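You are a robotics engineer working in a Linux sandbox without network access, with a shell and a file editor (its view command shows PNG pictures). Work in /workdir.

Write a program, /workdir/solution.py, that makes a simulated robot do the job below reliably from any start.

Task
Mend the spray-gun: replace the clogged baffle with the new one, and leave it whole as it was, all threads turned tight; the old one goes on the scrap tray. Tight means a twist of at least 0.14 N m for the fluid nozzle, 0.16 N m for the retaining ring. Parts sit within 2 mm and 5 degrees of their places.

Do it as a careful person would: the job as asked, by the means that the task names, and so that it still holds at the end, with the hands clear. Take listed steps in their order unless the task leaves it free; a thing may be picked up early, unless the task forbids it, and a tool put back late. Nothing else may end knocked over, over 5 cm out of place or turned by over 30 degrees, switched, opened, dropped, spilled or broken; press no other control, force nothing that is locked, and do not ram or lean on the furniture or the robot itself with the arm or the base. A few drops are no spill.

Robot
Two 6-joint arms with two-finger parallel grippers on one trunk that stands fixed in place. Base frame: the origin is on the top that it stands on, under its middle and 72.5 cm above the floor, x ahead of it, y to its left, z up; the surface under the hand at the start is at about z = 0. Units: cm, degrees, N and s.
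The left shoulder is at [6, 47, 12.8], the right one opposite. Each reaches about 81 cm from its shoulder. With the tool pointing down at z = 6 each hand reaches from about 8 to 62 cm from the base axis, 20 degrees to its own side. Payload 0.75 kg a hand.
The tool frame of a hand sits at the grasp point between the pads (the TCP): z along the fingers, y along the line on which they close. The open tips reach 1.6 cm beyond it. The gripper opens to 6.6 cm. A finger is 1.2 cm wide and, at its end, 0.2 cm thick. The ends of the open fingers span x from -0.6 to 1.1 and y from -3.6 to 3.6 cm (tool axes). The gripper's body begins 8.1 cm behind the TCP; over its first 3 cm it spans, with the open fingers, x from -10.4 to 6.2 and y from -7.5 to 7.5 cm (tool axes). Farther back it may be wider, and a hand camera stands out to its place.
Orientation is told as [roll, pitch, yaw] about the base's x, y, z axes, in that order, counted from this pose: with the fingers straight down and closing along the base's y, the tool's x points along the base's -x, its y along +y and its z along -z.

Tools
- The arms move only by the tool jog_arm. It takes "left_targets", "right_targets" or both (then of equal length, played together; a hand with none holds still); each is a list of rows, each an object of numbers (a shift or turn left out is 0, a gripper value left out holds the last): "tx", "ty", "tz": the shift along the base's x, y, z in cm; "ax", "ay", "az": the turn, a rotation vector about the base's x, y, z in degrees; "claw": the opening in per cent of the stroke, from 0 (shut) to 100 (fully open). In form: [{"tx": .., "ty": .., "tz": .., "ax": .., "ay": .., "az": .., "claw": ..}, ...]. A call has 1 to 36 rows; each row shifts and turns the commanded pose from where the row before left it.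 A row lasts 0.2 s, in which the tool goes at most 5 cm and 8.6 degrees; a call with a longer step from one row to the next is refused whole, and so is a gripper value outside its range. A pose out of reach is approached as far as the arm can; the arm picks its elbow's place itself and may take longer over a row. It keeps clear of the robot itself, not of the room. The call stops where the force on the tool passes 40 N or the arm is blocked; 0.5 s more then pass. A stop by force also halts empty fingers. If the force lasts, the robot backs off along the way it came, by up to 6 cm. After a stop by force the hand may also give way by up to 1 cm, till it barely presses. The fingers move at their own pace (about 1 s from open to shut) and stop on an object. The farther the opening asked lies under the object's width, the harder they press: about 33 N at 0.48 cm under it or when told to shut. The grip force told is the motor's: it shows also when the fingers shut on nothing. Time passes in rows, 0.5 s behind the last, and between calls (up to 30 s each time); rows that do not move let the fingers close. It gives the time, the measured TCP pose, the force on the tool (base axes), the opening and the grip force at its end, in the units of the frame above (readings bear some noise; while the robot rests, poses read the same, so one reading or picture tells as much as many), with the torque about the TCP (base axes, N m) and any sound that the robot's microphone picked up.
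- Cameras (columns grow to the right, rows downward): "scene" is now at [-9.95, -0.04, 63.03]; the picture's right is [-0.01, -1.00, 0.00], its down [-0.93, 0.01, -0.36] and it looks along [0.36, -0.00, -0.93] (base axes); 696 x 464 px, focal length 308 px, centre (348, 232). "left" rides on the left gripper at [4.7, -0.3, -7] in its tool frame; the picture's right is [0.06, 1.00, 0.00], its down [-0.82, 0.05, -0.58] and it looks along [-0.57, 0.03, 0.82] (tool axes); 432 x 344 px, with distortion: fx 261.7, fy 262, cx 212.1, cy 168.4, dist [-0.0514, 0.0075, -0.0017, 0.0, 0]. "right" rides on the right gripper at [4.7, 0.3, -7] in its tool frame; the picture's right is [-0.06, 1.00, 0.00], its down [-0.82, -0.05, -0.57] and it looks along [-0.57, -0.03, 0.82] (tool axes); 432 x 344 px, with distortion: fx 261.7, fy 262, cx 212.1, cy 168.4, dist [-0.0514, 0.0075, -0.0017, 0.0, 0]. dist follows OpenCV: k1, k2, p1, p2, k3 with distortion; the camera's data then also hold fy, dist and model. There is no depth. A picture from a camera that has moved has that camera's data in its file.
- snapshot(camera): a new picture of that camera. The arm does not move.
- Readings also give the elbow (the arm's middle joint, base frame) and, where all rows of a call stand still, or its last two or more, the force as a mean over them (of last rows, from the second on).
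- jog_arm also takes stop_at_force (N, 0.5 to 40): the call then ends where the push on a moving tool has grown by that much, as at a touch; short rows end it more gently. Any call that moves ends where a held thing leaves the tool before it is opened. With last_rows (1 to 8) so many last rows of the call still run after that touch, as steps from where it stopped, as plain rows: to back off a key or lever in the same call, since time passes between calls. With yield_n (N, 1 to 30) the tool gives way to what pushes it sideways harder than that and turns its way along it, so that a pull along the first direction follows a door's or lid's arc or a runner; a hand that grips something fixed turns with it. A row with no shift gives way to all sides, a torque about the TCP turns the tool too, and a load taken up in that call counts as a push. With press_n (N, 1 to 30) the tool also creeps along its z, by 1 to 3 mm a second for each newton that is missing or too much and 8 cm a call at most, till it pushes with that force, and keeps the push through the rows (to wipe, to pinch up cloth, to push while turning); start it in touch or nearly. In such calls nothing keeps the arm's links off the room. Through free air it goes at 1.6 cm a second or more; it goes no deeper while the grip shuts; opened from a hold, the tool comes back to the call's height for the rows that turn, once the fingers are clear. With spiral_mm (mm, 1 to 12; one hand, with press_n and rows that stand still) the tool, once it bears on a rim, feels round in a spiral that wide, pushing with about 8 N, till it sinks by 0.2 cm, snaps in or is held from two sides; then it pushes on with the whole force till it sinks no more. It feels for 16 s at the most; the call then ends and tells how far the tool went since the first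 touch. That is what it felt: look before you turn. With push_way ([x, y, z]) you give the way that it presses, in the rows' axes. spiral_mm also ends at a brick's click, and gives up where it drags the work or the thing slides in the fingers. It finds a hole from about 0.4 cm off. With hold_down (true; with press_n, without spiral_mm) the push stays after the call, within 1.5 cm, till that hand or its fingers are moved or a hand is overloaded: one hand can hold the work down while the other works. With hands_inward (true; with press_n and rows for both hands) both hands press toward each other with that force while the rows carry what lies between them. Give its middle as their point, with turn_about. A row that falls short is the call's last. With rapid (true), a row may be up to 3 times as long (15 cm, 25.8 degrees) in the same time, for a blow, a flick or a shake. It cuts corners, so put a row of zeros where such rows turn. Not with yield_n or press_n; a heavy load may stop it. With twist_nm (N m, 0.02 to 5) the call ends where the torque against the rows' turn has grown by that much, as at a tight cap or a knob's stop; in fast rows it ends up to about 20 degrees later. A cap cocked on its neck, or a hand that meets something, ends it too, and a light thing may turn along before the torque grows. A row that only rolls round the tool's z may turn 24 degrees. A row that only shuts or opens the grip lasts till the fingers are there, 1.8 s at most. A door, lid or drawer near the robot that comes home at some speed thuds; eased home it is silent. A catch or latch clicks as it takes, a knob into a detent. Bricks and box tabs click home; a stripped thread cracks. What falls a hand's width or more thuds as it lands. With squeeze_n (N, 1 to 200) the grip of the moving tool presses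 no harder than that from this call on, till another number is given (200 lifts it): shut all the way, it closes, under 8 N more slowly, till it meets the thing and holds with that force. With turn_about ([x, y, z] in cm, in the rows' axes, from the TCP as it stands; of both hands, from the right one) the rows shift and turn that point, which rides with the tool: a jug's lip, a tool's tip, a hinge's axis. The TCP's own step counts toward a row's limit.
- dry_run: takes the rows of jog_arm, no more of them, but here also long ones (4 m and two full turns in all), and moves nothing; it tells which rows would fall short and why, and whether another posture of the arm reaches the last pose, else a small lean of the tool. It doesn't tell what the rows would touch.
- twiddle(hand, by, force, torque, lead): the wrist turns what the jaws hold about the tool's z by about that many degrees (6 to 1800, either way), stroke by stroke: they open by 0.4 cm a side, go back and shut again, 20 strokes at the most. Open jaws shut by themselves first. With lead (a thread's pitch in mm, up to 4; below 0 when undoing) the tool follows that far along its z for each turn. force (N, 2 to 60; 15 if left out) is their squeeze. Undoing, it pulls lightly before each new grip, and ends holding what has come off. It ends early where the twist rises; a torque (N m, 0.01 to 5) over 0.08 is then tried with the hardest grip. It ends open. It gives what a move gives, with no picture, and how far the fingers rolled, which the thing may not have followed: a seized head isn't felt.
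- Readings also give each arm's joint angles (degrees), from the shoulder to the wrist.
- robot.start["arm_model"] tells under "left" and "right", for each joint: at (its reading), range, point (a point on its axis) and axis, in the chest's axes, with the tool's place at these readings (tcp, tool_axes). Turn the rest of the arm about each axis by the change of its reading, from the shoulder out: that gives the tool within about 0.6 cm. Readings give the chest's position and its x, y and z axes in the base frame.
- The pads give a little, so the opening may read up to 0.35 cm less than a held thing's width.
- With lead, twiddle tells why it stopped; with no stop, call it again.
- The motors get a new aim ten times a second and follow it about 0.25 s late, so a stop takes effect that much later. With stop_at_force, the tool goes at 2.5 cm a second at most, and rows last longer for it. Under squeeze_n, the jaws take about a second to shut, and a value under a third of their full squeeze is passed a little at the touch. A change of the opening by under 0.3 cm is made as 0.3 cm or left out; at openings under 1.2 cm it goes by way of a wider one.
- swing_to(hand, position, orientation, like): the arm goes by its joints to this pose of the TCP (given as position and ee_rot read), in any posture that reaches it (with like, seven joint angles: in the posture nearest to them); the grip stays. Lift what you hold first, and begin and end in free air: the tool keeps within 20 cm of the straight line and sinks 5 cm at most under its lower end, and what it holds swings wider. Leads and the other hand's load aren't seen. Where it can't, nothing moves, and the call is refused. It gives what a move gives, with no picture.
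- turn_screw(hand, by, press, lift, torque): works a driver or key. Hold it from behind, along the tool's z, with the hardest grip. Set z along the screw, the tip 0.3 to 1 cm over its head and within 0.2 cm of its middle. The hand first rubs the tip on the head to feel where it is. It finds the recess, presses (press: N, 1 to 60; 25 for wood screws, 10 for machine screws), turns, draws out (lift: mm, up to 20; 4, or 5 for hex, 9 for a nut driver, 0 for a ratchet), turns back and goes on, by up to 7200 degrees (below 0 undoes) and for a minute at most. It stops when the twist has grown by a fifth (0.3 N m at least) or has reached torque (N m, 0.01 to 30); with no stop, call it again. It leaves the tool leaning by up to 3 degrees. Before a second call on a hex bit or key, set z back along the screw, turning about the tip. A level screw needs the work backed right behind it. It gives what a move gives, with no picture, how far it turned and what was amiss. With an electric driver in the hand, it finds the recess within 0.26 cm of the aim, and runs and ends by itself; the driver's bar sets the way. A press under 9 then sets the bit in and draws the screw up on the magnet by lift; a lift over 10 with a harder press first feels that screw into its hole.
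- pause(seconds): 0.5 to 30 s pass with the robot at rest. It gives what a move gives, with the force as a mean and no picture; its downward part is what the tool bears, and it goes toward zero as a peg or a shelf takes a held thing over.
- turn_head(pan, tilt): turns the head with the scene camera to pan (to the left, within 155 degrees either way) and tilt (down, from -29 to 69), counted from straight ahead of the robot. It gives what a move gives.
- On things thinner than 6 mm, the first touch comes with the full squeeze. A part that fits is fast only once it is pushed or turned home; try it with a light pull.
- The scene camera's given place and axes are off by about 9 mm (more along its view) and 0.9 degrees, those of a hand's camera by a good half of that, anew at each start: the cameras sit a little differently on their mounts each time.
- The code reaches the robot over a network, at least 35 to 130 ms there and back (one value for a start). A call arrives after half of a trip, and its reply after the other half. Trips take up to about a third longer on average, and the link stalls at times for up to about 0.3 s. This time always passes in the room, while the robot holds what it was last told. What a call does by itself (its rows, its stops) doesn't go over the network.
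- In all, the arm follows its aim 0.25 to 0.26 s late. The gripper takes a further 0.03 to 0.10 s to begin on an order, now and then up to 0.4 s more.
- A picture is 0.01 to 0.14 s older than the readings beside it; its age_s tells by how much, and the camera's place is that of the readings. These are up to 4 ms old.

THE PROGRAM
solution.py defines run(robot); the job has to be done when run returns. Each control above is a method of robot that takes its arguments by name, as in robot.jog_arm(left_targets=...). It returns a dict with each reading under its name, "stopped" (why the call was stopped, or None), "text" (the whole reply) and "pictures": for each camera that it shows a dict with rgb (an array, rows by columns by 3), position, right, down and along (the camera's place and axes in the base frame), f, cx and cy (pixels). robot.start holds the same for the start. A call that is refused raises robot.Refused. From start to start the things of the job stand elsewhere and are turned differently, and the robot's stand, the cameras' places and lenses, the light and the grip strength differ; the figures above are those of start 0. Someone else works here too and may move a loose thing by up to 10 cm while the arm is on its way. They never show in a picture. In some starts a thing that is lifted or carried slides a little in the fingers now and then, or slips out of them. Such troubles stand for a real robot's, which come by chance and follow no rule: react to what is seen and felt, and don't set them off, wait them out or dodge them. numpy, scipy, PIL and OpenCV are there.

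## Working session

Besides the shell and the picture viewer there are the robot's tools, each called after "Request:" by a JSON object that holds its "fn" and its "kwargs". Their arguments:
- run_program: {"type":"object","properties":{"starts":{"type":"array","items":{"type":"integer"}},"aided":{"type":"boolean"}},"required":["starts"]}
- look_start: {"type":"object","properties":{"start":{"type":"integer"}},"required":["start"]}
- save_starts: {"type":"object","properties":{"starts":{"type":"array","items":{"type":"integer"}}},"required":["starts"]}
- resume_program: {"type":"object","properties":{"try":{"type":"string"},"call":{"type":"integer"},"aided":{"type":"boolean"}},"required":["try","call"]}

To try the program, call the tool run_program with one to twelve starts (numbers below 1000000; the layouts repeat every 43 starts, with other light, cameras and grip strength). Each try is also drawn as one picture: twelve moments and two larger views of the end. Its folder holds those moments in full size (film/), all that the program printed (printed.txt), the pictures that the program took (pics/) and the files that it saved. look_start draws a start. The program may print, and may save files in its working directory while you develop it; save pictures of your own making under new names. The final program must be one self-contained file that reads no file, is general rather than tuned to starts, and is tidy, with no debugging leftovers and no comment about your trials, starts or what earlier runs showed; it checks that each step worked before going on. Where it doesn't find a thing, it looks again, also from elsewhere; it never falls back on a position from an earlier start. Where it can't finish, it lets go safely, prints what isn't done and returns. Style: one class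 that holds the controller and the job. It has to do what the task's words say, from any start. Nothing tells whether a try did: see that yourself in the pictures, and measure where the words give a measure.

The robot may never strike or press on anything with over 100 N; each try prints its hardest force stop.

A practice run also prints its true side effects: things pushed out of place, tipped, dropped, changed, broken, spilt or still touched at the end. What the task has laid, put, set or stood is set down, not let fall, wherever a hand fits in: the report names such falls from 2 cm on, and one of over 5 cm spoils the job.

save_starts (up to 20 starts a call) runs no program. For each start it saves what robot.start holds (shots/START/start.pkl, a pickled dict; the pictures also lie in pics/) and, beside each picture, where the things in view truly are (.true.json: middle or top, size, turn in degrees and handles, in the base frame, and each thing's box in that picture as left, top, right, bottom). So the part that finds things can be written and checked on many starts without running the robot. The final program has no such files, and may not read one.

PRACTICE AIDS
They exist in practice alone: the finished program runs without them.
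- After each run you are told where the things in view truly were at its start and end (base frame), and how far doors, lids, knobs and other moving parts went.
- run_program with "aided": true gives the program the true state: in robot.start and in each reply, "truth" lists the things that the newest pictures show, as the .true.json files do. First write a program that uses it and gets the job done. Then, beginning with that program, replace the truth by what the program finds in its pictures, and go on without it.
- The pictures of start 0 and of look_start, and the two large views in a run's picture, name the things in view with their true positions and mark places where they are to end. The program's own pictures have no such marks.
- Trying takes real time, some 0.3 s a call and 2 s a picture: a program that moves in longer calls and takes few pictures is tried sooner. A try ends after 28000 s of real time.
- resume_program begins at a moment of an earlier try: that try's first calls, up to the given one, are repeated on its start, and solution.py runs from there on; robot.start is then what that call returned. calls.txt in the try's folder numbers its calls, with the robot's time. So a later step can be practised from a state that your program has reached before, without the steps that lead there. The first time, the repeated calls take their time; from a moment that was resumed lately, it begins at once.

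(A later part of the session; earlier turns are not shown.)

Request:
{"fn": "run_program", "kwargs": {"starts": [154,155,156,157,158,159,172,173,174,175,176,177], "aided": true}}

```text
start 154: the program ran to its end; ended at 1273 s after 933 calls; force stops 0; side effects: none; picture: runs/024_start154/film.png
truly, at the start (base frame, cm): new baffle middle [32.5, -3.4, 0.6], turned -141.0 degrees; air cap middle [22.0, 9.0, 15.3], turned -90.0 degrees; fluid nozzle middle [22.0, 9.0, 14.8], turned -90.0 degrees; retaining ring middle [22.0, 9.0, 12.7], turned -90.0 degrees; scrap tray middle [17.6, -18.1, 1.4], turned -119.0 degrees; leaflet middle [51.9, 22.0, 13.3], turned -75.0 degrees
truly, at the end (base frame, cm): air cap middle [22.0, 9.0, 15.3], turned 92.0 degrees; fluid nozzle middle [22.0, 9.0, 14.8], turned -13.0 degrees; retaining ring middle [22.0, 9.0, 12.7], turned 103.0 degrees; clogged baffle middle [17.6, -18.1, 1.0], turned -105.0 degrees; scrap tray middle [17.6, -18.1, 1.4], turned -119.0 degrees; leaflet middle [51.9, 22.0, 13.3], turned -75.0 degrees
Trying again: the arm was stopped: the held thing left the tool.
Trying again: the fingers didn't get the clogged baffle.
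Trying again: the fluid nozzle doesn't go on.
end 933 1 ['new baffle', 'seal ring', 'fluid nozzle', 'air cap', 'retaining ring'] False True

start 155: the program ran to its end; ended at 1122 s after 705 calls; force stops 0; side effects: none; picture: runs/024_start155/film.png
truly, at the start (base frame, cm): new baffle middle [12.7, 18.7, 0.6], turned 144.0 degrees; air cap middle [22.0, 9.0, 15.3], turned -90.0 degrees; retaining ring middle [22.0, 9.0, 12.7], turned -90.0 degrees; scrap tray middle [15.5, -17.4, 1.4], turned -122.0 degrees; leaflet middle [51.5, 3.3, 13.3], turned -83.0 degrees
truly, at the end (base frame, cm): air cap middle [22.0, 8.9, 15.3], turned 90.0 degrees; fluid nozzle middle [22.0, 9.0, 14.9], turned 124.0 degrees; retaining ring middle [22.0, 9.0, 12.7], turned 90.0 degrees; clogged baffle middle [15.5, -17.9, 1.0], turned -108.0 degrees; scrap tray middle [15.6, -17.3, 1.4], turned -122.0 degrees
Trying again: the arm was stopped: the held thing left the tool.
Trying again: the fingers didn't get the retaining ring.
Trying again: the arm was stopped: the held thing left the tool.
end 705 2 ['new baffle', 'seal ring', 'fluid nozzle', 'air cap', 'retaining ring'] False True

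start 156: the program ran to its end; ended at 975 s after 674 calls; force stops 0; side effects: none; picture: runs/024_start156/film.png
truly, at the start (base frame, cm): new baffle middle [16.6, 19.9, 0.6], turned -26.0 degrees; air cap middle [12.0, 9.0, 15.3], turned -90.0 degrees; retaining ring middle [12.0, 9.0, 12.7], turned -90.0 degrees; scrap tray middle [16.6, -18.2, 1.4], turned -54.0 degrees; leaflet middle [42.7, 5.3, 13.3], turned -95.0 degrees
truly, at the end (base frame, cm): air cap middle [12.0, 9.0, 15.3], turned -89.0 degrees; fluid nozzle middle [12.0, 9.0, 14.8], turned 107.0 degrees; retaining ring middle [12.0, 9.0, 12.7], turned 88.0 degrees; clogged baffle middle [16.6, -18.4, 1.0], turned -105.0 degrees; scrap tray middle [16.6, -18.2, 1.4], turned -54.0 degrees
Trying again: the arm was stopped: the held thing left the tool.
Trying again: the arm was stopped: the held thing left the tool.
Trying again: the fingers didn't get the new baffle.
end 674 2 ['new baffle', 'seal ring', 'fluid nozzle', 'air cap', 'retaining ring'] False True

start 157: the program ran to its end; ended at 995 s after 621 calls; force stops 0; side effects: none; picture: runs/024_start157/film.png
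truly, at the start (base frame, cm): new baffle middle [9.1, 18.9, 0.6], turned -78.0 degrees; air cap middle [12.0, 9.0, 15.3], turned -90.0 degrees; retaining ring middle [12.0, 9.0, 12.7], turned -90.0 degrees; scrap tray middle [14.6, -16.2, 1.4], turned 150.0 degrees; leaflet middle [39.4, 16.3, 13.3], turned -69.0 degrees
truly, at the end (base frame, cm): air cap middle [12.0, 9.0, 15.3], turned 91.0 degrees; fluid nozzle middle [12.0, 9.0, 14.8], turned 1.0 degrees; retaining ring middle [12.0, 9.0, 12.7], turned 89.0 degrees; clogged baffle middle [14.5, -16.4, 1.0], turned -107.0 degrees; scrap tray middle [14.6, -16.1, 1.4], turned 150.0 degrees; leaflet middle [39.4, 16.3, 13.3], turned -69.0 degrees
Trying again: the arm was stopped: the held thing left the tool.
end 621 1 ['new baffle', 'seal ring', 'fluid nozzle', 'air cap', 'retaining ring'] False True

start 158: the program ran to its end; ended at 993 s after 632 calls; force stops 0; side effects: none; picture: runs/024_start158/film.png
truly, at the start (base frame, cm): new baffle middle [14.7, 22.0, 0.6], turned -64.0 degrees; air cap middle [27.0, 9.0, 15.3], turned -90.0 degrees; fluid nozzle middle [27.0, 9.0, 14.8], turned -90.0 degrees; retaining ring middle [27.0, 9.0, 12.7], turned -90.0 degrees; scrap tray middle [26.3, -16.4, 1.4], turned 47.0 degrees; leaflet middle [59.1, 11.4, 13.3], turned -92.0 degrees
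truly, at the end (base frame, cm): air cap middle [27.0, 9.0, 15.3], turned -90.0 degrees; fluid nozzle middle [27.0, 9.0, 14.9], turned 110.0 degrees; retaining ring middle [27.0, 9.0, 12.7], turned -166.0 degrees; clogged baffle middle [26.3, -16.4, 1.0], turned -111.0 degrees; scrap tray middle [26.3, -16.4, 1.4], turned 47.0 degrees
Trying again: the arm was stopped: the held thing left the tool.
Trying again: the arm was stopped: the held thing left the tool.
end 632 2 ['new baffle', 'seal ring', 'fluid nozzle', 'air cap', 'retaining ring'] False True

start 159: the program ran to its end; ended at 1093 s after 533 calls; force stops 0; side effects: none; picture: runs/024_start159/film.png
truly, at the start (base frame, cm): new baffle middle [11.0, 25.2, 0.6], turned -87.0 degrees; air cap middle [27.0, 4.0, 15.3], turned -90.0 degrees; fluid nozzle middle [27.0, 4.0, 14.8], turned -90.0 degrees; retaining ring middle [27.0, 4.0, 12.7], turned -90.0 degrees; scrap tray middle [22.7, -20.0, 1.4], turned -20.0 degrees; leaflet middle [58.5, -4.5, 13.3], turned -78.0 degrees
truly, at the end (base frame, cm): new baffle middle [27.0, 3.9, 12.4], turned -90.0 degrees; seal ring middle [27.0, 4.0, 13.4], turned -110.0 degrees; air cap middle [76.1, 31.3, 1.3], turned -99.0 degrees; fluid nozzle middle [27.0, 4.0, 14.9], turned 109.0 degrees; retaining ring middle [36.9, 16.1, 1.9], turned 106.0 degrees; clogged baffle middle [22.6, -20.2, 1.0], turned -125.0 degrees; scrap tray middle [22.7, -20.0, 1.4], turned -20.0 degrees
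Trying again: the arm was stopped: the held thing left the tool.
Trying again: the arm was stopped: the held thing left the tool.
Trying again: the air cap can't be reached.
Trying again: the air cap can't be reached.
Trying again: the air cap can't be reached.
Giving up: the air cap can't be reached.
Not done: the air cap isn't on the gun.
Not done: the retaining ring isn't on the gun.
end 533 2 ['new baffle', 'seal ring', 'fluid nozzle'] False True

start 172: the program ran to its end; ended at 892 s after 485 calls; force stops 0; side effects: none; picture: runs/024_start172/film.png
truly, at the start (base frame, cm): new baffle middle [7.1, 25.7, 0.6], turned 157.0 degrees; air cap middle [12.0, 9.0, 15.3], turned -90.0 degrees; retaining ring middle [12.0, 9.0, 12.7], turned -90.0 degrees; scrap tray middle [20.8, -19.5, 1.4], turned -122.0 degrees; leaflet middle [38.8, 17.1, 13.3], turned -84.0 degrees
truly, at the end (base frame, cm): new baffle middle [12.0, 8.9, 12.4], turned -179.0 degrees; seal ring middle [12.0, 9.0, 13.4], turned 15.0 degrees; air cap middle [-2.2, 18.0, 1.5], turned -90.0 degrees; fluid nozzle middle [27.2, 8.1, 1.0], turned -9.0 degrees; retaining ring middle [14.0, 16.0, 1.9], turned 147.0 degrees; clogged baffle middle [20.5, -19.5, 1.0], turned -108.0 degrees; scrap tray middle [20.8, -19.5, 1.4], turned -122.0 degrees; leaflet middle [38.9, 17.1, 13.3], turned -84.0 degrees
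Trying again: the arm was stopped: the held thing left the tool.
Trying again: the arm was stopped: the held thing left the tool.
Trying again: the fingers didn't get the fluid nozzle.
Trying again: the fluid nozzle can't be reached.
Trying again: the fluid nozzle wasn't found.
Trying again: the fluid nozzle can't be reached.
Trying again: the fluid nozzle wasn't found.
Trying again: the fluid nozzle can't be reached.
Giving up: the fluid nozzle wasn't found.
Not done: the fluid nozzle isn't on the gun.
Not done: the air cap isn't on the gun.
Not done: the retaining ring isn't on the gun.
end 485 2 ['new baffle', 'seal ring'] False True

start 173: the program ran to its end; ended at 1641 s after 962 calls; force stops 0; side effects: gun worn on the floor; gun worn was dropped, not set down; picture: runs/024_start173/film.png
truly, at the start (base frame, cm): new baffle middle [21.4, -4.4, 0.6], turned -42.0 degrees; air cap middle [12.0, 4.0, 15.3], turned -90.0 degrees; retaining ring middle [12.0, 4.0, 12.7], turned -90.0 degrees; scrap tray middle [4.2, -21.0, 1.4], turned -138.0 degrees; leaflet middle [40.6, -0.7, 13.3], turned -85.0 degrees
truly, at the end (base frame, cm): air cap middle [12.0, 4.0, 15.3], turned -89.0 degrees; retaining ring middle [12.0, 4.0, 12.7], turned 61.0 degrees; scrap tray middle [4.2, -21.0, 1.4], turned -138.0 degrees
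Trying again: the arm was stopped: the held thing left the tool.
Trying again: the arm was stopped: the held thing left the tool.
Trying again: the clogged baffle wasn't found.
Trying again: the clogged baffle wasn't found.
Trying again: the clogged baffle wasn't found.
Trying again: the clogged baffle wasn't found.
Trying again: the clogged baffle wasn't found.
Trying again: the clogged baffle wasn't found.
Trying again: the clogged baffle wasn't found.
Trying again: the clogged baffle wasn't found.
Giving up: the clogged baffle wasn't found.
Not done: the clogged baffle isn't on the scrap tray.
end 962 2 ['new baffle', 'seal ring', 'fluid nozzle', 'air cap', 'retaining ring'] False False

start 174: the program ran to its end; ended at 2546 s after 598 calls; force stops 0; side effects: gun ring on the floor; picture: runs/024_start174/film.png
truly, at the start (base frame, cm): new baffle middle [3.4, 28.2, 0.6], turned -171.0 degrees; air cap middle [12.0, 9.0, 15.3], turned -90.0 degrees; retaining ring middle [12.0, 9.0, 12.7], turned -90.0 degrees; scrap tray middle [4.9, -14.2, 1.4], turned 151.0 degrees; leaflet middle [34.1, 2.0, 13.3], turned -103.0 degrees
truly, at the end (base frame, cm): new baffle middle [3.5, 28.1, 1.7], turned -89.0 degrees; seal ring middle [-9.6, 18.5, 0.4], turned -91.0 degrees; air cap middle [22.0, 21.1, 1.5], turned -94.0 degrees; fluid nozzle middle [-1.8, 16.2, 1.1], turned 113.0 degrees; clogged baffle middle [4.6, -14.4, 1.0], turned -105.0 degrees; scrap tray middle [4.9, -14.1, 1.4], turned 151.0 degrees
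Trying again: the arm was stopped: the held thing left the tool.
Trying again: the arm was stopped: the held thing left the tool.
Giving up: the work doesn't get on.
Not done: the new baffle isn't on the gun.
Not done: the seal ring isn't on the gun.
Not done: the fluid nozzle isn't on the gun.
Not done: the air cap isn't on the gun.
Not done: the retaining ring isn't on the gun.
end 598 2 [] False True

start 175: the program ran to its end; ended at 915 s after 523 calls; force stops 0; side effects: none; picture: runs/024_start175/film.png
truly, at the start (base frame, cm): new baffle middle [18.0, 19.1, 0.6], turned -115.0 degrees; air cap middle [12.0, 9.0, 15.3], turned -90.0 degrees; retaining ring middle [12.0, 9.0, 12.7], turned -90.0 degrees; scrap tray middle [13.4, -15.5, 1.4], turned -32.0 degrees; leaflet middle [43.2, 5.2, 13.3], turned -83.0 degrees
truly, at the end (base frame, cm): new baffle middle [12.0, 9.0, 12.4], turned -135.0 degrees; seal ring middle [12.1, 9.0, 13.4], turned -91.0 degrees; air cap middle [26.1, 9.1, 1.5], turned -91.0 degrees; fluid nozzle middle [6.2, 14.9, 1.0], turned -30.0 degrees; retaining ring middle [-10.9, 16.3, 1.9], turned -136.0 degrees; clogged baffle middle [12.6, -15.4, 1.0], turned -108.0 degrees; scrap tray middle [13.5, -15.3, 1.4], turned -32.0 degrees
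Trying again: the arm was stopped: the held thing left the tool.
Trying again: the fingers didn't get the retaining ring.
Trying again: the arm was stopped: the held thing left the tool.
Trying again: the fingers didn't get the fluid nozzle.
Trying again: the fluid nozzle can't be reached.
Trying again: the fluid nozzle wasn't found.
Trying again: the fluid nozzle can't be reached.
Giving up: the fluid nozzle wasn't found.
Not done: the fluid nozzle isn't on the gun.
Not done: the air cap isn't on the gun.
Not done: the retaining ring isn't on the gun.
end 523 2 ['new baffle', 'seal ring'] False True

start 176: the program ran to its end; ended at 612 s after 365 calls; force stops 0; side effects: none; picture: runs/024_start176/film.png
truly, at the start (base frame, cm): new baffle middle [15.2, 19.6, 0.6], turned 141.0 degrees; air cap middle [22.0, 9.0, 15.3], turned -90.0 degrees; retaining ring middle [22.0, 9.0, 12.7], turned -90.0 degrees; scrap tray middle [23.3, -20.7, 1.4], turned -59.0 degrees; leaflet middle [51.1, -2.6, 13.3], turned -102.0 degrees
truly, at the end (base frame, cm): new baffle middle [22.0, 8.9, 12.4], turned -90.0 degrees; seal ring middle [12.8, 37.3, 0.4], turned 91.0 degrees; air cap middle [37.9, 12.7, 1.5], turned -95.0 degrees; fluid nozzle middle [23.5, 27.9, 1.1], turned 114.0 degrees; retaining ring middle [33.9, 19.9, 2.3], turned 130.0 degrees; clogged baffle middle [23.1, -20.9, 1.0], turned -109.0 degrees; scrap tray middle [23.3, -20.7, 1.4], turned -59.0 degrees
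Trying again: the retaining ring isn't between the fingers.
Trying again: the arm was stopped: the held thing left the tool.
Trying again: the fingers didn't get the seal ring.
Trying again: the arm was stopped: it can't get there.
Trying again: the arm was stopped: it can't get there.
Trying again: the arm was stopped: it can't get there.
Trying again: the arm was stopped: it can't get there.
Trying again: the arm was stopped: it can't get there.
Trying again: the arm was stopped: it can't get there.
Trying again: the arm was stopped: it can't get there.
Trying again: the arm was stopped: it can't get there.
Giving up: the arm was stopped: it can't get there.
Not done: the seal ring isn't on the gun.
Not done: the fluid nozzle isn't on the gun.
Not done: the air cap isn't on the gun.
Not done: the retaining ring isn't on the gun.
end 365 2 ['new baffle'] False True

start 177: the program ran to its end; ended at 1055 s after 720 calls; force stops 0; side effects: none; picture: runs/024_start177/film.png
truly, at the start (base frame, cm): new baffle middle [25.4, 15.9, 0.6], turned -89.0 degrees; air cap middle [12.0, 9.0, 15.3], turned -90.0 degrees; retaining ring middle [12.0, 9.0, 12.7], turned -90.0 degrees; scrap tray middle [9.7, -19.0, 1.4], turned 95.0 degrees; leaflet middle [43.5, 10.2, 13.3], turned -76.0 degrees
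truly, at the end (base frame, cm): air cap middle [12.0, 9.0, 15.3], turned -90.0 degrees; fluid nozzle middle [12.0, 9.0, 14.8], turned -77.0 degrees; retaining ring middle [12.0, 9.0, 12.7], turned 105.0 degrees; clogged baffle middle [9.7, -19.4, 1.0], turned -112.0 degrees; scrap tray middle [9.7, -19.0, 1.4], turned 95.0 degrees; leaflet middle [43.5, 10.2, 13.3], turned -76.0 degrees
Trying again: the arm was stopped: the held thing left the tool.
Trying again: the arm was stopped: the held thing left the tool.
Trying again: the fluid nozzle isn't between the fingers.
end 720 2 ['new baffle', 'seal ring', 'fluid nozzle', 'air cap', 'retaining ring'] False True
```

```bash
cd /workdir; cat t26.py; python3 t26.py 024_start176 "ERROR|DROP" 8 14 | cut -c1-220 | head -150
```

```text
import sys,re
f,pat=sys.argv[1],sys.argv[2]; before,after=int(sys.argv[3]),int(sys.argv[4])
L=[l.rstrip() for l in open('runs/%s/log.txt'%f) if re.match(r'\s*\d+ +\d+\.\d ',l)]
tr=re.compile(r'find_tray|> survey|trim |> recover')
L=[l for l in L if not tr.search(l)]
hide=sys.argv[5] if len(sys.argv)>5 else 'XXXX'
L=[l for l in L if not re.search(hide,l)]
shown=set()
for i,l in enumerate(L):
    if re.search(pat,l):
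        for k in range(max(0,i-before),min(len(L),i+after+1)):
            if k not in shown:
                if k-1 not in shown: print('...')
                shown.add(k); print(re.sub(r' +',' ',re.sub(r'np.float64|np.int64|array| F \[.*?\] Tz \S+','',L[k]))[:200])
...
 75 139.8 comes_free -> True p [-0.08 0.21 14.46] zax [0.27 0.94] yaw 79.5 gap 4.56 33.0
 78 144.2 hold 11 retaining ring [0.8, 0.8] in hand [0.23 0.01 2.47] ax [ 0.74 -0.21] gap 4.56 est [-0.2 0.11 18.76] yaw 177.6 true [-0.2 0.1] 18.60 yaw -85.0 tilt 2
 78 144.2 > park
 79 144.2 locate 12 scene new baffle [0.92, 0.91] (([-6.61, 10.78, -0.02]), 1, 0) true [-6.8 10.6] 0.00 yaw 141.0 tilt 0
 79 144.2 free_spot -> (([12., 7., 0.]), -90, 0) p [-0.17 0.22 21.24] zax [0.34 2.47] yaw 79.0 gap 4.56 32.8
 80 154.6 travel [12. 6.74 8.47] -> None p [12.09 6.84 8.74] zax [-0.01 0.35] yaw -89.9 gap 4.56 33.0
 80 154.6 > set_down [12. 7. 0.] -90
 81 154.6 hold 13 retaining ring [0.9, 0.9] in hand [0.23 0. 2.47] ax [ 0.74 -0.17] gap 4.56 est [12.1 7.08 6.27] yaw 8.7 true [12. 7.4] 6.10 yaw 106.0 tilt 0
 86 162.7 !! DROP retaining ring [11.9 6.72 4.77] ['clogged baffle', 'seal ring', 'fluid nozzle', 'air cap'] 0.0 true [11.9 10.9] -1.10 yaw 130.0 tilt 90
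 87 162.7 !! ERROR the retaining ring isn't between the fingers
 89 165.3 let_go -> None p [11.99 6.54 4.77] zax [0.29 0.34] yaw -90.4 gap 6.15 0.1
 90 167.3 > search retaining ring
 91 171.4 travel [ 3.34 37.31 30. ] -> None p [ 2.95 37.18 30.61] zax [1.37 0.3 ] yaw -0.3 gap 6.15 0.1
 93 172.5 locate 15 scene new baffle [0.91, 0.91] (([-6.61, 10.78, -0.02]), 1, 0) true [-6.8 10.6] 0.00 yaw 141.0 tilt 0
 93 172.5 locate 15 scene retaining ring [0.82, 0.8, 0.76] (([12.2 , 10.62, -0.15]), 37, 90) true [11.9 10.9] -1.10 yaw 130.0 tilt 90
 94 175.5 > take_off air cap
 95 179.5 travel [ 0. -0.22 20. ] 4.56 -> None p [ 0.37 -0.04 19.7 ] zax [-0.36 0.62] yaw -89.9 gap 4.56 0.1
 96 179.5 sight 16 True [0.79] change [ 0.06 -0.06 0.07 0.09 0.13 0.04] at [ 0.43 -0.1 19.76]
 98 181.1 sight 17 True [0.76] change [-0. -0.01 0.01 0.04 -0. 0.03] at [ 0.06 -0.27 18.55]
 99 183.6 sink_to [ 0. -0.22 16.65] -> None p [-0.17 -0.24 16.7 ] zax [ 0.05 -0.18] yaw -90.3 gap 4.56 0.1
 108 191.2 close_on air cap [ 0. 0. 13.8] -> None p [-0.01 -0.13 16.46] zax [ 0.23 -0.39] yaw -89.8 gap 2.89 33.3
 111 194.9 hold 18 air cap [0.58, 0.58] in hand [ 0.11 -0. 2.59] ax [-0.27 0.25] gap 2.89 est [ 0.21 0.03 18.93] yaw -0.0 true [0.2 0.1] 18.90 yaw -89.0 tilt 0
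 111 194.9 > park
 112 194.9 locate 19 scene new baffle [0.91, 0.91] (([-6.6 , 10.79, -0.02]), 1, 0) true [-6.8 10.6] 0.00 yaw 141.0 tilt 0
...
 193 341.6 lower [ 1.99 18.8 0.49] -> True p [ 2.07 18.67 1.96] zax [ 0.56 -0.4 ] yaw -90.0 gap 1.94 32.8
 196 344.6 let_go -> None p [ 1.91 18.65 2.2 ] zax [ 0.55 -0.79] yaw -90.2 gap 3.54 0.1
 198 346.5 locate 29 left fluid nozzle [0.75] (([ 1.89, 18.86, -0.18]), 8, 0) true [ 1.5 18.9] 0.00 yaw 114.0 tilt 0
 198 346.5 > take_off seal ring
 199 349.7 travel [ 0. -0.22 20. ] 4.6 -> None p [-0.09 -0.47 19.44] zax [-0.22 0.45] yaw -89.9 gap 4.56 0.1
 202 353.0 sink_to [ 0. -0.22 15.05] -> None p [ 0.02 -0.12 15.02] zax [0.08 0.05] yaw -90.3 gap 4.56 0.1
 205 355.7 close_on seal ring [ 0. 0. 13.] -> None p [-0.06 -0.19 14.95] zax [-0.13 -0.25] yaw -90.1 gap 2.99 33.0
 207 359.5 ! jog_arm {'heard': 'thud'}
 211 364.9 !! DROP seal ring [-0.11 0.11 21.55] ['clogged baffle'] 0.0 true [-9.2 28.3] 0.00 yaw 91.0 tilt 180
 211 364.9 !! ERROR the arm was stopped: the held thing left the tool
 213 367.5 let_go -> None p [-0.37 0.24 22.44] zax [-0.01 -1.65] yaw -90.3 gap 4.52 0.1
 213 367.5 > take_off seal ring
 214 368.7 travel [ 0. -0.22 20. ] 4.6 -> None p [-0.6 -0.14 21.86] zax [ 0.73 -2.7 ] yaw -89.9 gap 4.52 0.1
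 217 372.1 sink_to [ 0. -0.22 15.05] -> None p [ 0.05 -0.31 15.31] zax [ 0.16 -0.36] yaw -90.2 gap 4.52 0.0
 222 377.2 let_go -> None p [ 0.02 -0.16 14.83] zax [ 0.36 -0.17] yaw -89.7 gap 4.45 0.1
 222 377.2 !! ERROR the fingers didn't get the seal ring
 223 379.5 > search seal ring
 224 383.3 travel [ 3.34 37.31 30. ] -> None p [ 3.4 37.12 30.3 ] zax [0.12 0.41] yaw -0.2 gap 4.45 0.1
 226 384.4 locate 32 scene new baffle [0.91, 0.9] (([-6.6 , 10.79, -0.02]), 1, 0) true [-6.8 10.6] 0.00 yaw 141.0 tilt 0
 226 384.4 locate 32 scene retaining ring [0.83, 0.8, 0.76] (([12.15, 10.6 , -0.1 ]), 37, 90) true [11.9 10.9] -1.10 yaw 130.0 tilt 90
 226 384.4 locate 32 scene air cap [0.66, 0.66, 0.62] (([15.84, 3.1 , -0.15]), -8, 0) true [15.9 3.7] 0.00 yaw -95.0 tilt 0
 226 384.4 locate 32 scene fluid nozzle [0.61] (([ 2.09, 19.09, -0.14]), 9, 0) true [ 1.5 18.9] 0.00 yaw 114.0 tilt 0
 226 384.4 locate 32 scene seal ring [0.9, 0.65, 0.61] (([-8.57, 28.62, 0.04]), 0, 0) true [-9.2 28.3] 0.00 yaw 91.0 tilt 180
 227 389.3 > take_off_baffle
 227 389.3 > calibrate [((0, -15, 26), 80, 5), ((0, -10, 22), 80, 15)]
 228 393.1 travel [ 0. -15. 26.] -> None p [ -0.1 -14.74 24.91] zax [-0.06 3.76] yaw 80.2 gap 6.6 0.0
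 229 393.1 sight 33 True [0.73] change [-1.11 -1.09 0.55 2.71 -2.48 0.14] at [ -1.2 -15.83 25.46]
 230 395.8 travel [ 0. -10. 22.] -> None p [ -0.15 -10.12 22.08] zax [ 2.5 14.44] yaw 80.2 gap 6.6 0.0
 231 395.8 sight 34 True [0.73] change [-0.02 -0.06 -0.12 -0.01 -0.06 0.1 ] at [ -0.17 -10.18 21.95]
 231 395.8 > calibrate [((0, -5, 21), 80, 26)]
...
 320 508.8 locate 52 scene air cap [0.44, 0.35, 0.35] None true [15.9 3.7] 0.00 yaw -95.0 tilt 0
 320 508.8 locate 52 scene fluid nozzle [0.62] (([ 2.08, 19.1 , -0.14]), 9, 0) true [ 1.5 18.9] 0.00 yaw 114.0 tilt 0
 320 508.8 locate 52 scene seal ring [0.89, 0.88, 0.62] (([-8.56, 28.66, -0.01]), 0, 0) true [-9.2 28.3] 0.00 yaw 91.0 tilt 180
 320 508.8 locate 52 scene clogged baffle [0.83] (([ 0.47, -30.23, 0.18]), -19, 0) true [ 1.1 -29.9] 0.40 yaw -109.0 tilt 0
 320 508.8 > pick_up seal ring
 320 508.8 best_grasp seal ring -> ((-60.0), -15) p [ 0.15 -0.31 21.39] zax [-0.09 0.98] yaw -66.5 gap 4.76 0.2
 321 517.5 travel [-7.28 26.38 9.73] 4.9 -> None p [-7.28 26.63 10.31] zax [-7.1 12.4] yaw -60.1 gap 4.76 0.0
 322 517.5 locate 53 left seal ring [0.64, 0.64, 0.25] (([-8.6 , 28.57, 0.22]), 1, 0) true [-9.2 28.3] 0.00 yaw 91.0 tilt 180
 323 520.5 !! ERROR the arm was stopped: it can't get there
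 325 522.1 locate 54 scene retaining ring [0.85, 0.82, 0.79] (([12.2 , 10.62, -0.15]), 37, 90) true [11.9 10.9] -1.10 yaw 130.0 tilt 90
 325 522.1 locate 54 scene air cap [0.68, 0.61, 0.6] (([15.82, 3.14, -0.15]), -8, 0) true [15.9 3.7] 0.00 yaw -95.0 tilt 0
 325 522.1 locate 54 scene fluid nozzle [0.62] (([ 2.09, 19.1 , -0.13]), 9, 0) true [ 1.5 18.9] 0.00 yaw 114.0 tilt 0
 325 522.1 locate 54 scene seal ring [0.89, 0.89, 0.62] (([-8.62, 28.56, 0.2 ]), 1, 0) true [-9.2 28.3] 0.00 yaw 91.0 tilt 180
 325 522.1 locate 54 scene clogged baffle [0.8] (([ 0.48, -30.21, 0.18]), -19, 0) true [ 1.1 -29.9] 0.40 yaw -109.0 tilt 0
 325 522.1 > pick_up seal ring
 325 522.1 best_grasp seal ring -> ((-60.0), -15) p [-7.92 27.54 9.66] zax [-6.72 12.38] yaw -60.6 gap 4.76 0.0
 326 527.1 travel [-7.3 26.33 9.95] 4.9 -> None p [-7.47 26.4 9.82] zax [-7.77 13.36] yaw -60.2 gap 4.76 0.0
 327 527.1 locate 55 left seal ring [0.65, 0.64, 0.22] (([-8.6 , 28.55, 0.26]), 2, 0) true [-9.2 28.3] 0.00 yaw 91.0 tilt 180
 328 530.1 !! ERROR the arm was stopped: it can't get there
 330 531.9 locate 56 scene retaining ring [0.85, 0.81, 0.78] (([12.23, 10.64, -0.19]), 37, 90) true [11.9 10.9] -1.10 yaw 130.0 tilt 90
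 330 531.9 locate 56 scene air cap [0.68, 0.63, 0.62] (([15.79, 3.13, -0.16]), -10, 0) true [15.9 3.7] 0.00 yaw -95.0 tilt 0
 330 531.9 locate 56 scene fluid nozzle [0.67] (([ 2.1 , 19.11, -0.13]), 9, 0) true [ 1.5 18.9] 0.00 yaw 114.0 tilt 0
 330 531.9 locate 56 scene seal ring [0.89, 0.88, 0.65] (([-8.63, 28.53, 0.23]), 2, 0) true [-9.2 28.3] 0.00 yaw 91.0 tilt 180
 330 531.9 locate 56 scene clogged baffle [0.8] (([ 0.47, -30.22, 0.18]), -19, 0) true [ 1.1 -29.9] 0.40 yaw -109.0 tilt 0
 330 531.9 > pick_up seal ring
 330 531.9 best_grasp seal ring -> ((-60.0), -15) p [-7.8 27.47 9.88] zax [-7.08 12.96] yaw -60.7 gap 4.76 0.0
 331 536.7 travel [-7.31 26.3 9.98] 4.9 -> None p [-7.23 26.41 9.84] zax [-7.51 13.38] yaw -60.1 gap 4.76 0.1
 332 536.7 locate 57 left seal ring [0.69, 0.68, 0.22] (([-8.65, 28.55, 0.38]), 1, 0) true [-9.2 28.3] 0.00 yaw 91.0 tilt 180
 333 539.6 !! ERROR the arm was stopped: it can't get there
 335 541.2 locate 58 scene retaining ring [0.85, 0.83, 0.8] (([12.2 , 10.63, -0.15]), 37, 90) true [11.9 10.9] -1.10 yaw 130.0 tilt 90
 335 541.2 locate 58 scene air cap [0.66, 0.65, 0.64] (([15.81, 3.4 , -0.15]), -5, 0) true [15.9 3.7] 0.00 yaw -95.0 tilt 0
 335 541.2 locate 58 scene fluid nozzle [0.62] (([ 2.1 , 19.09, -0.13]), 9, 0) true [ 1.5 18.9] 0.00 yaw 114.0 tilt 0
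 335 541.2 locate 58 scene seal ring [0.89, 0.87, 0.63] (([-8.69, 28.46, 0.34]), 1, 0) true [-9.2 28.3] 0.00 yaw 91.0 tilt 180
 335 541.2 locate 58 scene clogged baffle [0.8] (([ 0.48, -30.22, 0.18]), -19, 0) true [ 1.1 -29.9] 0.40 yaw -109.0 tilt 0
 335 541.2 > pick_up seal ring
 335 541.2 best_grasp seal ring -> ((-60.0), -15) p [-8.09 27.44 9.99] zax [-7.59 12.46] yaw -59.6 gap 4.76 0.1
 336 546.1 travel [-7.36 26.3 10.11] 4.9 -> None p [-7.38 26.28 9.93] zax [-7.74 13.59] yaw -60.0 gap 4.76 0.0
 337 546.1 locate 59 left seal ring [0.69, 0.69, 0.22] (([-8.62, 28.55, 0.37]), 1, 0) true [-9.2 28.3] 0.00 yaw 91.0 tilt 180
 338 549.0 !! ERROR the arm was stopped: it can't get there
 340 550.9 locate 60 scene retaining ring [0.85, 0.83, 0.78] (([12.2 , 10.63, -0.15]), 37, 90) true [11.9 10.9] -1.10 yaw 130.0 tilt 90
 340 550.9 locate 60 scene air cap [0.68, 0.65, 0.63] (([15.81, 3.11, -0.15]), -7, 0) true [15.9 3.7] 0.00 yaw -95.0 tilt 0
 340 550.9 locate 60 scene fluid nozzle [0.63] (([ 2.09, 19.1 , -0.14]), 9, 0) true [ 1.5 18.9] 0.00 yaw 114.0 tilt 0
 340 550.9 locate 60 scene seal ring [0.9, 0.89, 0.61] (([-8.67, 28.47, 0.33]), 1, 0) true [-9.2 28.3] 0.00 yaw 91.0 tilt 180
 340 550.9 locate 60 scene clogged baffle [0.81] (([ 0.48, -30.22, 0.18]), -20, 0) true [ 1.1 -29.9] 0.40 yaw -109.0 tilt 0
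 340 550.9 > pick_up seal ring
 340 550.9 best_grasp seal ring -> ((-75.0), -15) p [-7.89 27.53 9.95] zax [-7.19 12.89] yaw -59.9 gap 4.76 0.0
 341 556.2 travel [-7.94 26.05 10.09] 4.9 -> None p [-7.8 25.91 10.14] zax [-3.82 14.66] yaw -74.9 gap 4.76 0.1
 342 556.2 locate 61 left seal ring [0.68, 0.67, 0.22] (([-8.59, 28.61, 0.39]), 0, 0) true [-9.2 28.3] 0.00 yaw 91.0 tilt 180
 343 558.9 !! ERROR the arm was stopped: it can't get there
 345 560.4 locate 62 scene retaining ring [0.85, 0.83, 0.78] (([12.2 , 10.63, -0.15]), 37, 90) true [11.9 10.9] -1.10 yaw 130.0 tilt 90
 345 560.4 locate 62 scene air cap [0.65, 0.65, 0.64] (([15.78, 3.43, -0.15]), -5, 0) true [15.9 3.7] 0.00 yaw -95.0 tilt 0
 345 560.4 locate 62 scene fluid nozzle [0.64] (([ 2.08, 19.07, -0.14]), 9, 0) true [ 1.5 18.9] 0.00 yaw 114.0 tilt 0
 345 560.4 locate 62 scene seal ring [0.77, 0.56, 0.48] (([-8.63, 28.48, 0.36]), 0, 0) true [-9.2 28.3] 0.00 yaw 91.0 tilt 180
 345 560.4 locate 62 scene clogged baffle [0.81] (([ 0.47, -30.23, 0.18]), -19, 0) true [ 1.1 -29.9] 0.40 yaw -109.0 tilt 0
 345 560.4 > pick_up seal ring
 345 560.4 best_grasp seal ring -> ((-75.0), -15) p [-7.98 26.93 10.04] zax [-3.85 14.37] yaw -74.7 gap 4.76 0.0
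 346 565.4 travel [-7.91 26.1 10.12] 4.9 -> None p [-7.87 26.1 9.88] zax [-4.08 14.91] yaw -75.1 gap 4.76 0.1
 347 565.4 locate 63 left seal ring [0.7, 0.68, 0.24] (([-8.61, 28.6 , 0.43]), 1, 0) true [-9.2 28.3] 0.00 yaw 91.0 tilt 180
 348 568.0 !! ERROR the arm was stopped: it can't get there
 350 569.5 locate 64 scene retaining ring [0.85, 0.83, 0.79] (([12.2 , 10.63, -0.15]), 37, 90) true [11.9 10.9] -1.10 yaw 130.0 tilt 90
 350 569.5 locate 64 scene air cap [0.64, 0.63, 0.6] (([15.81, 3.26, -0.14]), -8, 0) true [15.9 3.7] 0.00 yaw -95.0 tilt 0
 350 569.5 locate 64 scene fluid nozzle [0.63] (([ 2.08, 19.07, -0.14]), 9, 0) true [ 1.5 18.9] 0.00 yaw 114.0 tilt 0
 350 569.5 locate 64 scene seal ring [0.8, 0.56, 0.5] (([-8.64, 28.48, 0.4 ]), 1, 0) true [-9.2 28.3] 0.00 yaw 91.0 tilt 180
 350 569.5 locate 64 scene clogged baffle [0.81] (([ 0.47, -30.22, 0.18]), -19, 0) true [ 1.1 -29.9] 0.40 yaw -109.0 tilt 0
 350 569.5 > pick_up seal ring
 350 569.5 best_grasp seal ring -> ((-60.0), -15) p [-8.26 26.88 10.16] zax [-3.88 14.46] yaw -75.1 gap 4.76 0.0
 351 575.1 travel [-7.31 26.35 10.15] 4.9 -> None p [-7.08 26.34 9.98] zax [-7.89 13.3 ] yaw -60.0 gap 4.76 0.2
 352 575.1 locate 65 left seal ring [0.69, 0.68, 0.22] (([-8.6 , 28.55, 0.45]), 0, 0) true [-9.2 28.3] 0.00 yaw 91.0 tilt 180
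 353 578.2 !! ERROR the arm was stopped: it can't get there
 355 579.9 locate 66 scene retaining ring [0.85, 0.84, 0.82] (([12.2 , 10.63, -0.15]), 37, 90) true [11.9 10.9] -1.10 yaw 130.0 tilt 90
 355 579.9 locate 66 scene air cap [0.67, 0.66, 0.65] (([15.8 , 3.11, -0.16]), -8, 0) true [15.9 3.7] 0.00 yaw -95.0 tilt 0
 355 579.9 locate 66 scene fluid nozzle [0.63] (([ 2.09, 19.1 , -0.14]), 9, 0) true [ 1.5 18.9] 0.00 yaw 114.0 tilt 0
 355 579.9 locate 66 scene seal ring [0.89, 0.87, 0.59] (([-8.71, 28.42, 0.41]), 0, 0) true [-9.2 28.3] 0.00 yaw 91.0 tilt 180
 355 579.9 locate 66 scene clogged baffle [0.81] (([ 0.48, -30.22, 0.18]), -19, 0) true [ 1.1 -29.9] 0.40 yaw -109.0 tilt 0
 355 579.9 > pick_up seal ring
 355 579.9 best_grasp seal ring -> ((-60.0), -15) p [-8.13 27.28 9.98] zax [-7.16 12.7 ] yaw -60.4 gap 4.76 0.1
 356 585.1 travel [-7.3 26.3 10.18] 4.9 -> None p [-7.27 26.26 10.04] zax [-7.67 13.19] yaw -59.9 gap 4.76 0.0
 357 585.1 locate 67 left seal ring [0.7, 0.68, 0.22] (([-8.64, 28.59, 0.37]), -1, 0) true [-9.2 28.3] 0.00 yaw 91.0 tilt 180
 358 588.2 !! ERROR the arm was stopped: it can't get there
 360 589.8 locate 68 scene retaining ring [0.86, 0.83, 0.78] (([12.07, 10.56, 0. ]), 36, 90) true [11.9 10.9] -1.10 yaw 130.0 tilt 90
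 360 589.8 locate 68 scene air cap [0.66, 0.65, 0.63] (([15.81, 3.43, -0.15]), 36, 0) true [15.9 3.7] 0.00 yaw -95.0 tilt 0
 360 589.8 locate 68 scene fluid nozzle [0.62] (([ 2.09, 19.09, -0.13]), 9, 0) true [ 1.5 18.9] 0.00 yaw 114.0 tilt 0
 360 589.8 locate 68 scene seal ring [0.89, 0.87, 0.62] (([-8.69, 28.48, 0.34]), -1, 0) true [-9.2 28.3] 0.00 yaw 91.0 tilt 180
 360 589.8 locate 68 scene clogged baffle [0.8] (([ 0.47, -30.22, 0.18]), -19, 0) true [ 1.1 -29.9] 0.40 yaw -109.0 tilt 0
 360 589.8 > pick_up seal ring
 360 589.8 best_grasp seal ring -> ((-255.0), 42) p [-8.06 27.65 9.88] zax [-7.5 13.06] yaw -59.8 gap 4.76 0.1
 361 600.9 travel [-7.16 23.04 8.54] 4.9 -> None p [-7.02 22.85 8.58] zax [-9.96 36.85] yaw 104.9 gap 4.76 0.0
 362 600.9 locate 69 left seal ring [0.73, 0.72, 0.52] (([-8.54, 28.34, 0.3 ]), -1, 0) true [-9.2 28.3] 0.00 yaw 91.0 tilt 180
 363 604.5 !! ERROR the arm was stopped: it can't get there
 363 604.5 > give_up the arm was stopped: it can't get there
 365 612.0 travel [ 3.34 37.31 30. ] -> None p [ 3.51 37.05 29.86] zax [-1.61 -0.22] yaw 0.3 gap 4.76 0.1
```

```bash
cd /workdir && cat t15.py; for r in runs/01[5-9]* runs/020* runs/021* runs/023*; do n=$(grep -c "left the tool\|isn't between" $r/printed.txt); d=$(grep -c "DROP" $r/log.txt); [ "$n" != 0 ] && [ "$d" = 0 ] && echo $r $n; done; ls runs | cut -c1-3 | uniq -c
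```

```text
import re,sys,glob,numpy as np
for f in sorted(sum([glob.glob('runs/%s*/log.txt'%p) for p in sys.argv[1:]],[])):
    last=None
    for l in open(f):
        if 'close_on' in l or 'let_go' in l: last=None
        m=re.search(r'hold \d+ (.*?) \[(.*?)\] in hand \[(.*?)\] ax \[(.*?)\] gap (\S+)',l)
        if m:
            h=np.array(m.group(3).split()+m.group(4).split(),float)
            if last is not None and (np.abs(h-last)[:3].max()>.12 or np.abs(h-last)[3:].max()>2.2): print(f[5:-8],l[:12],m.group(1),m.group(2),last,'->',h,m.group(5))
            last=h
        if 'left the tool' in l or 'MOVED' in l: print(f[5:-8],l.strip()[:150])
runs/020_start20 1
runs/020_start30 1
     12 017
     10 019
     11 020
     12 021
     12 022
     12 023
     12 024
```

```bash
cd /workdir && python3 t26.py 024_start172 "ERROR|DROP" 6 6 "scene (new|retain|air|seal|clog)" | cut -c1-200 | head -120
```

```text
...
 63 126.4 turn -100 80 -> None p [ 0.01 -0.01 13.85] zax [0.27 0.07] yaw 79.3 gap 4.54 32.9
 67 129.6 comes_free -> True p [-0.02 0.01 14.41] zax [0.47 0.55] yaw 79.4 gap 4.54 32.8
 70 133.8 hold 11 retaining ring [0.63, 0.63] in hand [0.17 0.01 2.4 ] ax [ 0.48 -0.28] gap 4.54 est [-0.11 -0.25 18.86] yaw 176.5 true [-0.1 -0.2] 18.80 yaw -88.0 tilt 1
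 70 133.8 > park
 71 133.8 free_spot -> (([ 8., 14., 0.]), -90, 0) p [-0.08 -0.14 21.26] zax [0.43 1.44] yaw 78.6 gap 4.54 32.3
 72 142.3 ! jog_arm {'heard': 'thud'}
 76 148.1 !! DROP retaining ring [ 7.66 13.16 21.97] ['clogged baffle', 'seal ring', 'fluid nozzle', 'air cap'] 0.0 true [2. 7.] 0.00 yaw 147.0 tilt 0
 76 148.1 !! ERROR the arm was stopped: the held thing left the tool
 78 150.6 let_go -> None p [ 7.71 13.17 22.41] zax [ 0.83 -1.32] yaw -81.8 gap 6.17 0.0
 78 150.6 > search retaining ring
 79 154.3 travel [13.67 34.81 30. ] -> None p [13.62 35. 30.61] zax [1.87 0.28] yaw -0.4 gap 6.17 0.1
 82 158.5 > take_off air cap
 83 162.6 travel [ 0. -0.22 20. ] 4.56 -> None p [-0.01 0.01 19.92] zax [-0.01 0.06] yaw -89.9 gap 4.58 0.2
 84 162.6 sight 14 True [0.71] change [ 0.03 -0.01 0.1 -0.04 0.01 0. ] at [ 0.02 -0.01 20.03]
...
 158 293.5 turn -100 80 -> None p [ 0.04 0.18 16.15] zax [-0.26 0.82] yaw 79.7 gap 1.95 32.8
 160 295.1 comes_free -> True p [-0.03 0.28 16.67] zax [-0.46 1.36] yaw 79.6 gap 1.95 33.1
 163 297.9 hold 23 fluid nozzle [0.47, 0.48] in hand [0.27 0.01 1.88] ax [-0.17 0.27] gap 1.95 est [-0.21 0.27 19.52] yaw 177.1 true [-0.2 0.2] 19.40 yaw -78.0 tilt 2
 163 297.9 > park
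 164 297.9 free_spot -> (([ 8., 15., 0.]), -90, 0) p [-0.13 0.44 21.4 ] zax [-0.86 2.97] yaw 79.5 gap 1.95 32.7
 165 304.7 ! jog_arm {'heard': 'thud, thud'}
 169 310.1 !! DROP fluid nozzle [ 2.9 5.73 21.83] ['clogged baffle', 'seal ring'] 0.0 true [15.2 -0.9] -0.40 yaw -9.0 tilt 90
 169 310.1 !! ERROR the arm was stopped: the held thing left the tool
 171 312.6 let_go -> None p [ 2.88 5.66 22.33] zax [ 2.1 -0.67] yaw 16.4 gap 3.6 0.0
 171 312.6 > take_off fluid nozzle
 172 317.3 travel [-0.04 -0.22 20. ] 3.66 -> None p [ 0. -0.21 20.7 ] zax [-1.9 0.31] yaw -100.5 gap 3.6 0.0
 175 320.0 sink_to [-0.04 -0.22 16.34] -> None p [-0.21 -0.24 16.58] zax [-0. -0.44] yaw -99.8 gap 3.6 0.1
 181 325.7 let_go -> None p [ 0. -0.2 16.24] zax [0.01 0.16] yaw -100.0 gap 3.52 0.1
 181 325.7 !! ERROR the fingers didn't get the fluid nozzle
 182 327.7 > search fluid nozzle
 183 331.9 travel [13.67 34.81 30. ] -> None p [13.75 35.04 30.24] zax [ 0.16 -0.21] yaw 0.1 gap 3.52 0.0
 185 333.0 locate 26 scene fluid nozzle [0.6, 0.57, 0.54] (([15.09, -0.34, 0.06]), -90, 90) true [15.2 -0.9] -0.40 yaw -9.0 tilt 90
 186 338.8 > take_off seal ring
 187 342.9 travel [ 0. -0.22 20. ] 4.6 -> None p [ 0.14 -0.33 19.8 ] zax [ 0.13 -0.02] yaw -90.2 gap 4.62 0.0
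 190 345.6 sink_to [ 0. -0.22 15.05] -> None p [-0.07 -0.26 15.11] zax [-0.15 0.1 ] yaw -90.1 gap 4.62 0.1
...
 354 554.6 locate 63 scene fluid nozzle [0.0] None true [15.2 -0.9] -0.40 yaw -9.0 tilt 90
 354 554.6 > pick_up fluid nozzle
 354 554.6 best_grasp fluid nozzle -> ((-45.0), 15) p [ 0.1 -0.12 21.43] zax [-0.07 0.18] yaw -90.2 gap 4.51 0.1
 355 560.8 travel [13.64 1.1 9.96] 3.96 -> None p [13.55 0.89 9.99] zax [ 10.39 -10.62] yaw -44.8 gap 4.0 0.1
 356 560.8 locate 64 left fluid nozzle [0.72, 0.69, 0.68] (([15.26, -0.34, -0.09]), -99, 90) true [15.2 -0.9] -0.40 yaw -9.0 tilt 90
 357 560.8 > pick_up fluid nozzle
 357 560.8 !! ERROR the fluid nozzle can't be reached
 357 560.8 > search fluid nozzle
 358 570.8 travel [13.67 34.81 30. ] -> None p [13.66 34.82 30.1 ] zax [ 0.14 -0.01] yaw 0.1 gap 4.0 0.0
 360 571.9 locate 66 scene fluid nozzle [] None true [15.2 -0.9] -0.40 yaw -9.0 tilt 90
 362 575.9 locate 67 scene fluid nozzle [] None true [15.2 -0.9] -0.40 yaw -9.0 tilt 90
 364 580.5 locate 68 scene fluid nozzle [] None true [15.2 -0.9] -0.40 yaw -9.0 tilt 90
 366 584.9 locate 69 scene fluid nozzle [] None true [15.2 -0.9] -0.40 yaw -9.0 tilt 90
...
 385 628.7 locate 77 right fluid nozzle [] None true [15.2 -0.9] -0.40 yaw -9.0 tilt 90
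 387 631.5 locate 78 right fluid nozzle [0.23, 0.19, 0.19] None true [15.2 -0.9] -0.40 yaw -9.0 tilt 90
 389 638.6 locate 79 right fluid nozzle [0.39, 0.37, 0.37] None true [15.2 -0.9] -0.40 yaw -9.0 tilt 90
 391 647.6 locate 80 right fluid nozzle [] None true [15.2 -0.9] -0.40 yaw -9.0 tilt 90
 394 656.6 locate 81 right fluid nozzle [] None true [15.2 -0.9] -0.40 yaw -9.0 tilt 90
 395 660.3 travel [ 13.67 -53.19 30. ] -> None p [ 13.79 -53.17 29.97] zax [-0. 0.25] yaw 0.1 gap 4.82 0.0
 395 660.3 !! ERROR the fluid nozzle wasn't found
 395 660.3 > search fluid nozzle
 397 661.4 locate 82 scene fluid nozzle [0.58, 0.56, 0.56] (([14.8 , -0.61, -0.06]), 1, 90) true [15.2 -0.9] -0.40 yaw -9.0 tilt 90
 399 666.9 locate 83 scene fluid nozzle [0.61, 0.6, 0.55] (([15.22, -0.27, 0.01]), -89, 90) true [15.2 -0.9] -0.40 yaw -9.0 tilt 90
 399 666.9 > pick_up fluid nozzle
 399 666.9 best_grasp fluid nozzle -> ((-165.0), 0) p [13.95 34.69 30.08] zax [ 0.14 -0.31] yaw 0.1 gap 4.0 0.1
 400 677.5 travel [14.58 -0.67 10. ] 3.96 -> None p [14.38 -0.43 9.77] zax [-0.16 0.39] yaw -165.0 gap 4.0 0.2
 401 677.5 locate 84 left fluid nozzle [0.73, 0.72, 0.71] (([15.3 , -0.47, -0.19]), -98, 90) true [15.2 -0.9] -0.40 yaw -9.0 tilt 90
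 402 677.5 > pick_up fluid nozzle
 402 677.5 !! ERROR the fluid nozzle can't be reached
 402 677.5 > search fluid nozzle
 403 690.2 travel [13.67 34.81 30. ] -> None p [13.57 34.78 30.38] zax [ 1.04 -0.42] yaw -0.1 gap 4.0 0.0
 405 691.3 locate 86 scene fluid nozzle [] None true [15.2 -0.9] -0.40 yaw -9.0 tilt 90
 407 695.3 locate 87 scene fluid nozzle [] None true [15.2 -0.9] -0.40 yaw -9.0 tilt 90
 409 699.8 locate 88 scene fluid nozzle [] None true [15.2 -0.9] -0.40 yaw -9.0 tilt 90
 411 704.0 locate 89 scene fluid nozzle [] None true [15.2 -0.9] -0.40 yaw -9.0 tilt 90
...
 430 748.0 locate 97 right fluid nozzle [] None true [15.2 -0.9] -0.40 yaw -9.0 tilt 90
 432 750.8 locate 98 right fluid nozzle [0.29, 0.29, 0.27] None true [15.2 -0.9] -0.40 yaw -9.0 tilt 90
 434 757.8 locate 99 right fluid nozzle [] None true [15.2 -0.9] -0.40 yaw -9.0 tilt 90
 436 764.4 locate 100 right fluid nozzle [] None true [15.2 -0.9] -0.40 yaw -9.0 tilt 90
 439 773.6 locate 101 right fluid nozzle [] None true [15.2 -0.9] -0.40 yaw -9.0 tilt 90
 440 777.3 travel [ 13.67 -53.19 30. ] -> None p [ 13.57 -52.91 29.92] zax [0.42 0.23] yaw 0.0 gap 4.82 0.1
 440 777.3 !! ERROR the fluid nozzle wasn't found
 440 777.3 > search fluid nozzle
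 442 778.5 locate 102 scene fluid nozzle [0.61, 0.55, 0.54] (([15.22, -0.45, -0.03]), -94, 90) true [15.2 -0.9] -0.40 yaw -9.0 tilt 90
 444 784.2 locate 103 scene fluid nozzle [0.6, 0.56, 0.52] (([15.22, -0.44, -0.03]), -94, 90) true [15.2 -0.9] -0.40 yaw -9.0 tilt 90
 444 784.2 > pick_up fluid nozzle
 444 784.2 best_grasp fluid nozzle -> ((-45.0), 15) p [14.1 34.7 30.3] zax [ 0.04 -0.21] yaw -0.0 gap 4.0 0.0
 445 792.9 travel [13.78 1. 9.96] 3.96 -> None p [13.75 1.17 9.68] zax [ 10.52 -10.25] yaw -45.2 gap 4.0 0.0
 446 792.9 locate 104 left fluid nozzle [0.77, 0.73, 0.72] (([15.24, -0.33, -0.05]), -99, 90) true [15.2 -0.9] -0.40 yaw -9.0 tilt 90
 447 792.9 > pick_up fluid nozzle
 447 792.9 !! ERROR the fluid nozzle can't be reached
 447 792.9 > search fluid nozzle
 448 803.5 travel [13.67 34.81 30. ] -> None p [13.59 34.74 30.11] zax [ 0.34 -0.01] yaw 0.1 gap 4.0 0.1
 450 804.5 locate 106 scene fluid nozzle [] None true [15.2 -0.9] -0.40 yaw -9.0 tilt 90
 452 808.7 locate 107 scene fluid nozzle [] None true [15.2 -0.9] -0.40 yaw -9.0 tilt 90
 454 812.9 locate 108 scene fluid nozzle [] None true [15.2 -0.9] -0.40 yaw -9.0 tilt 90
 456 817.2 locate 109 scene fluid nozzle [] None true [15.2 -0.9] -0.40 yaw -9.0 tilt 90
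...
 475 863.3 locate 117 right fluid nozzle [] None true [15.2 -0.9] -0.40 yaw -9.0 tilt 90
 477 866.1 locate 118 right fluid nozzle [0.26, 0.24, 0.22] None true [15.2 -0.9] -0.40 yaw -9.0 tilt 90
 479 873.0 locate 119 right fluid nozzle [] None true [15.2 -0.9] -0.40 yaw -9.0 tilt 90
 481 879.6 locate 120 right fluid nozzle [] None true [15.2 -0.9] -0.40 yaw -9.0 tilt 90
 484 888.7 locate 121 right fluid nozzle [] None true [15.2 -0.9] -0.40 yaw -9.0 tilt 90
 485 892.5 travel [ 13.67 -53.19 30. ] -> None p [ 13.57 -53.11 29.85] zax [0.11 0.24] yaw -0.1 gap 4.82 0.1
 485 892.5 !! ERROR the fluid nozzle wasn't found
 485 892.5 > give_up the fluid nozzle wasn't found
```

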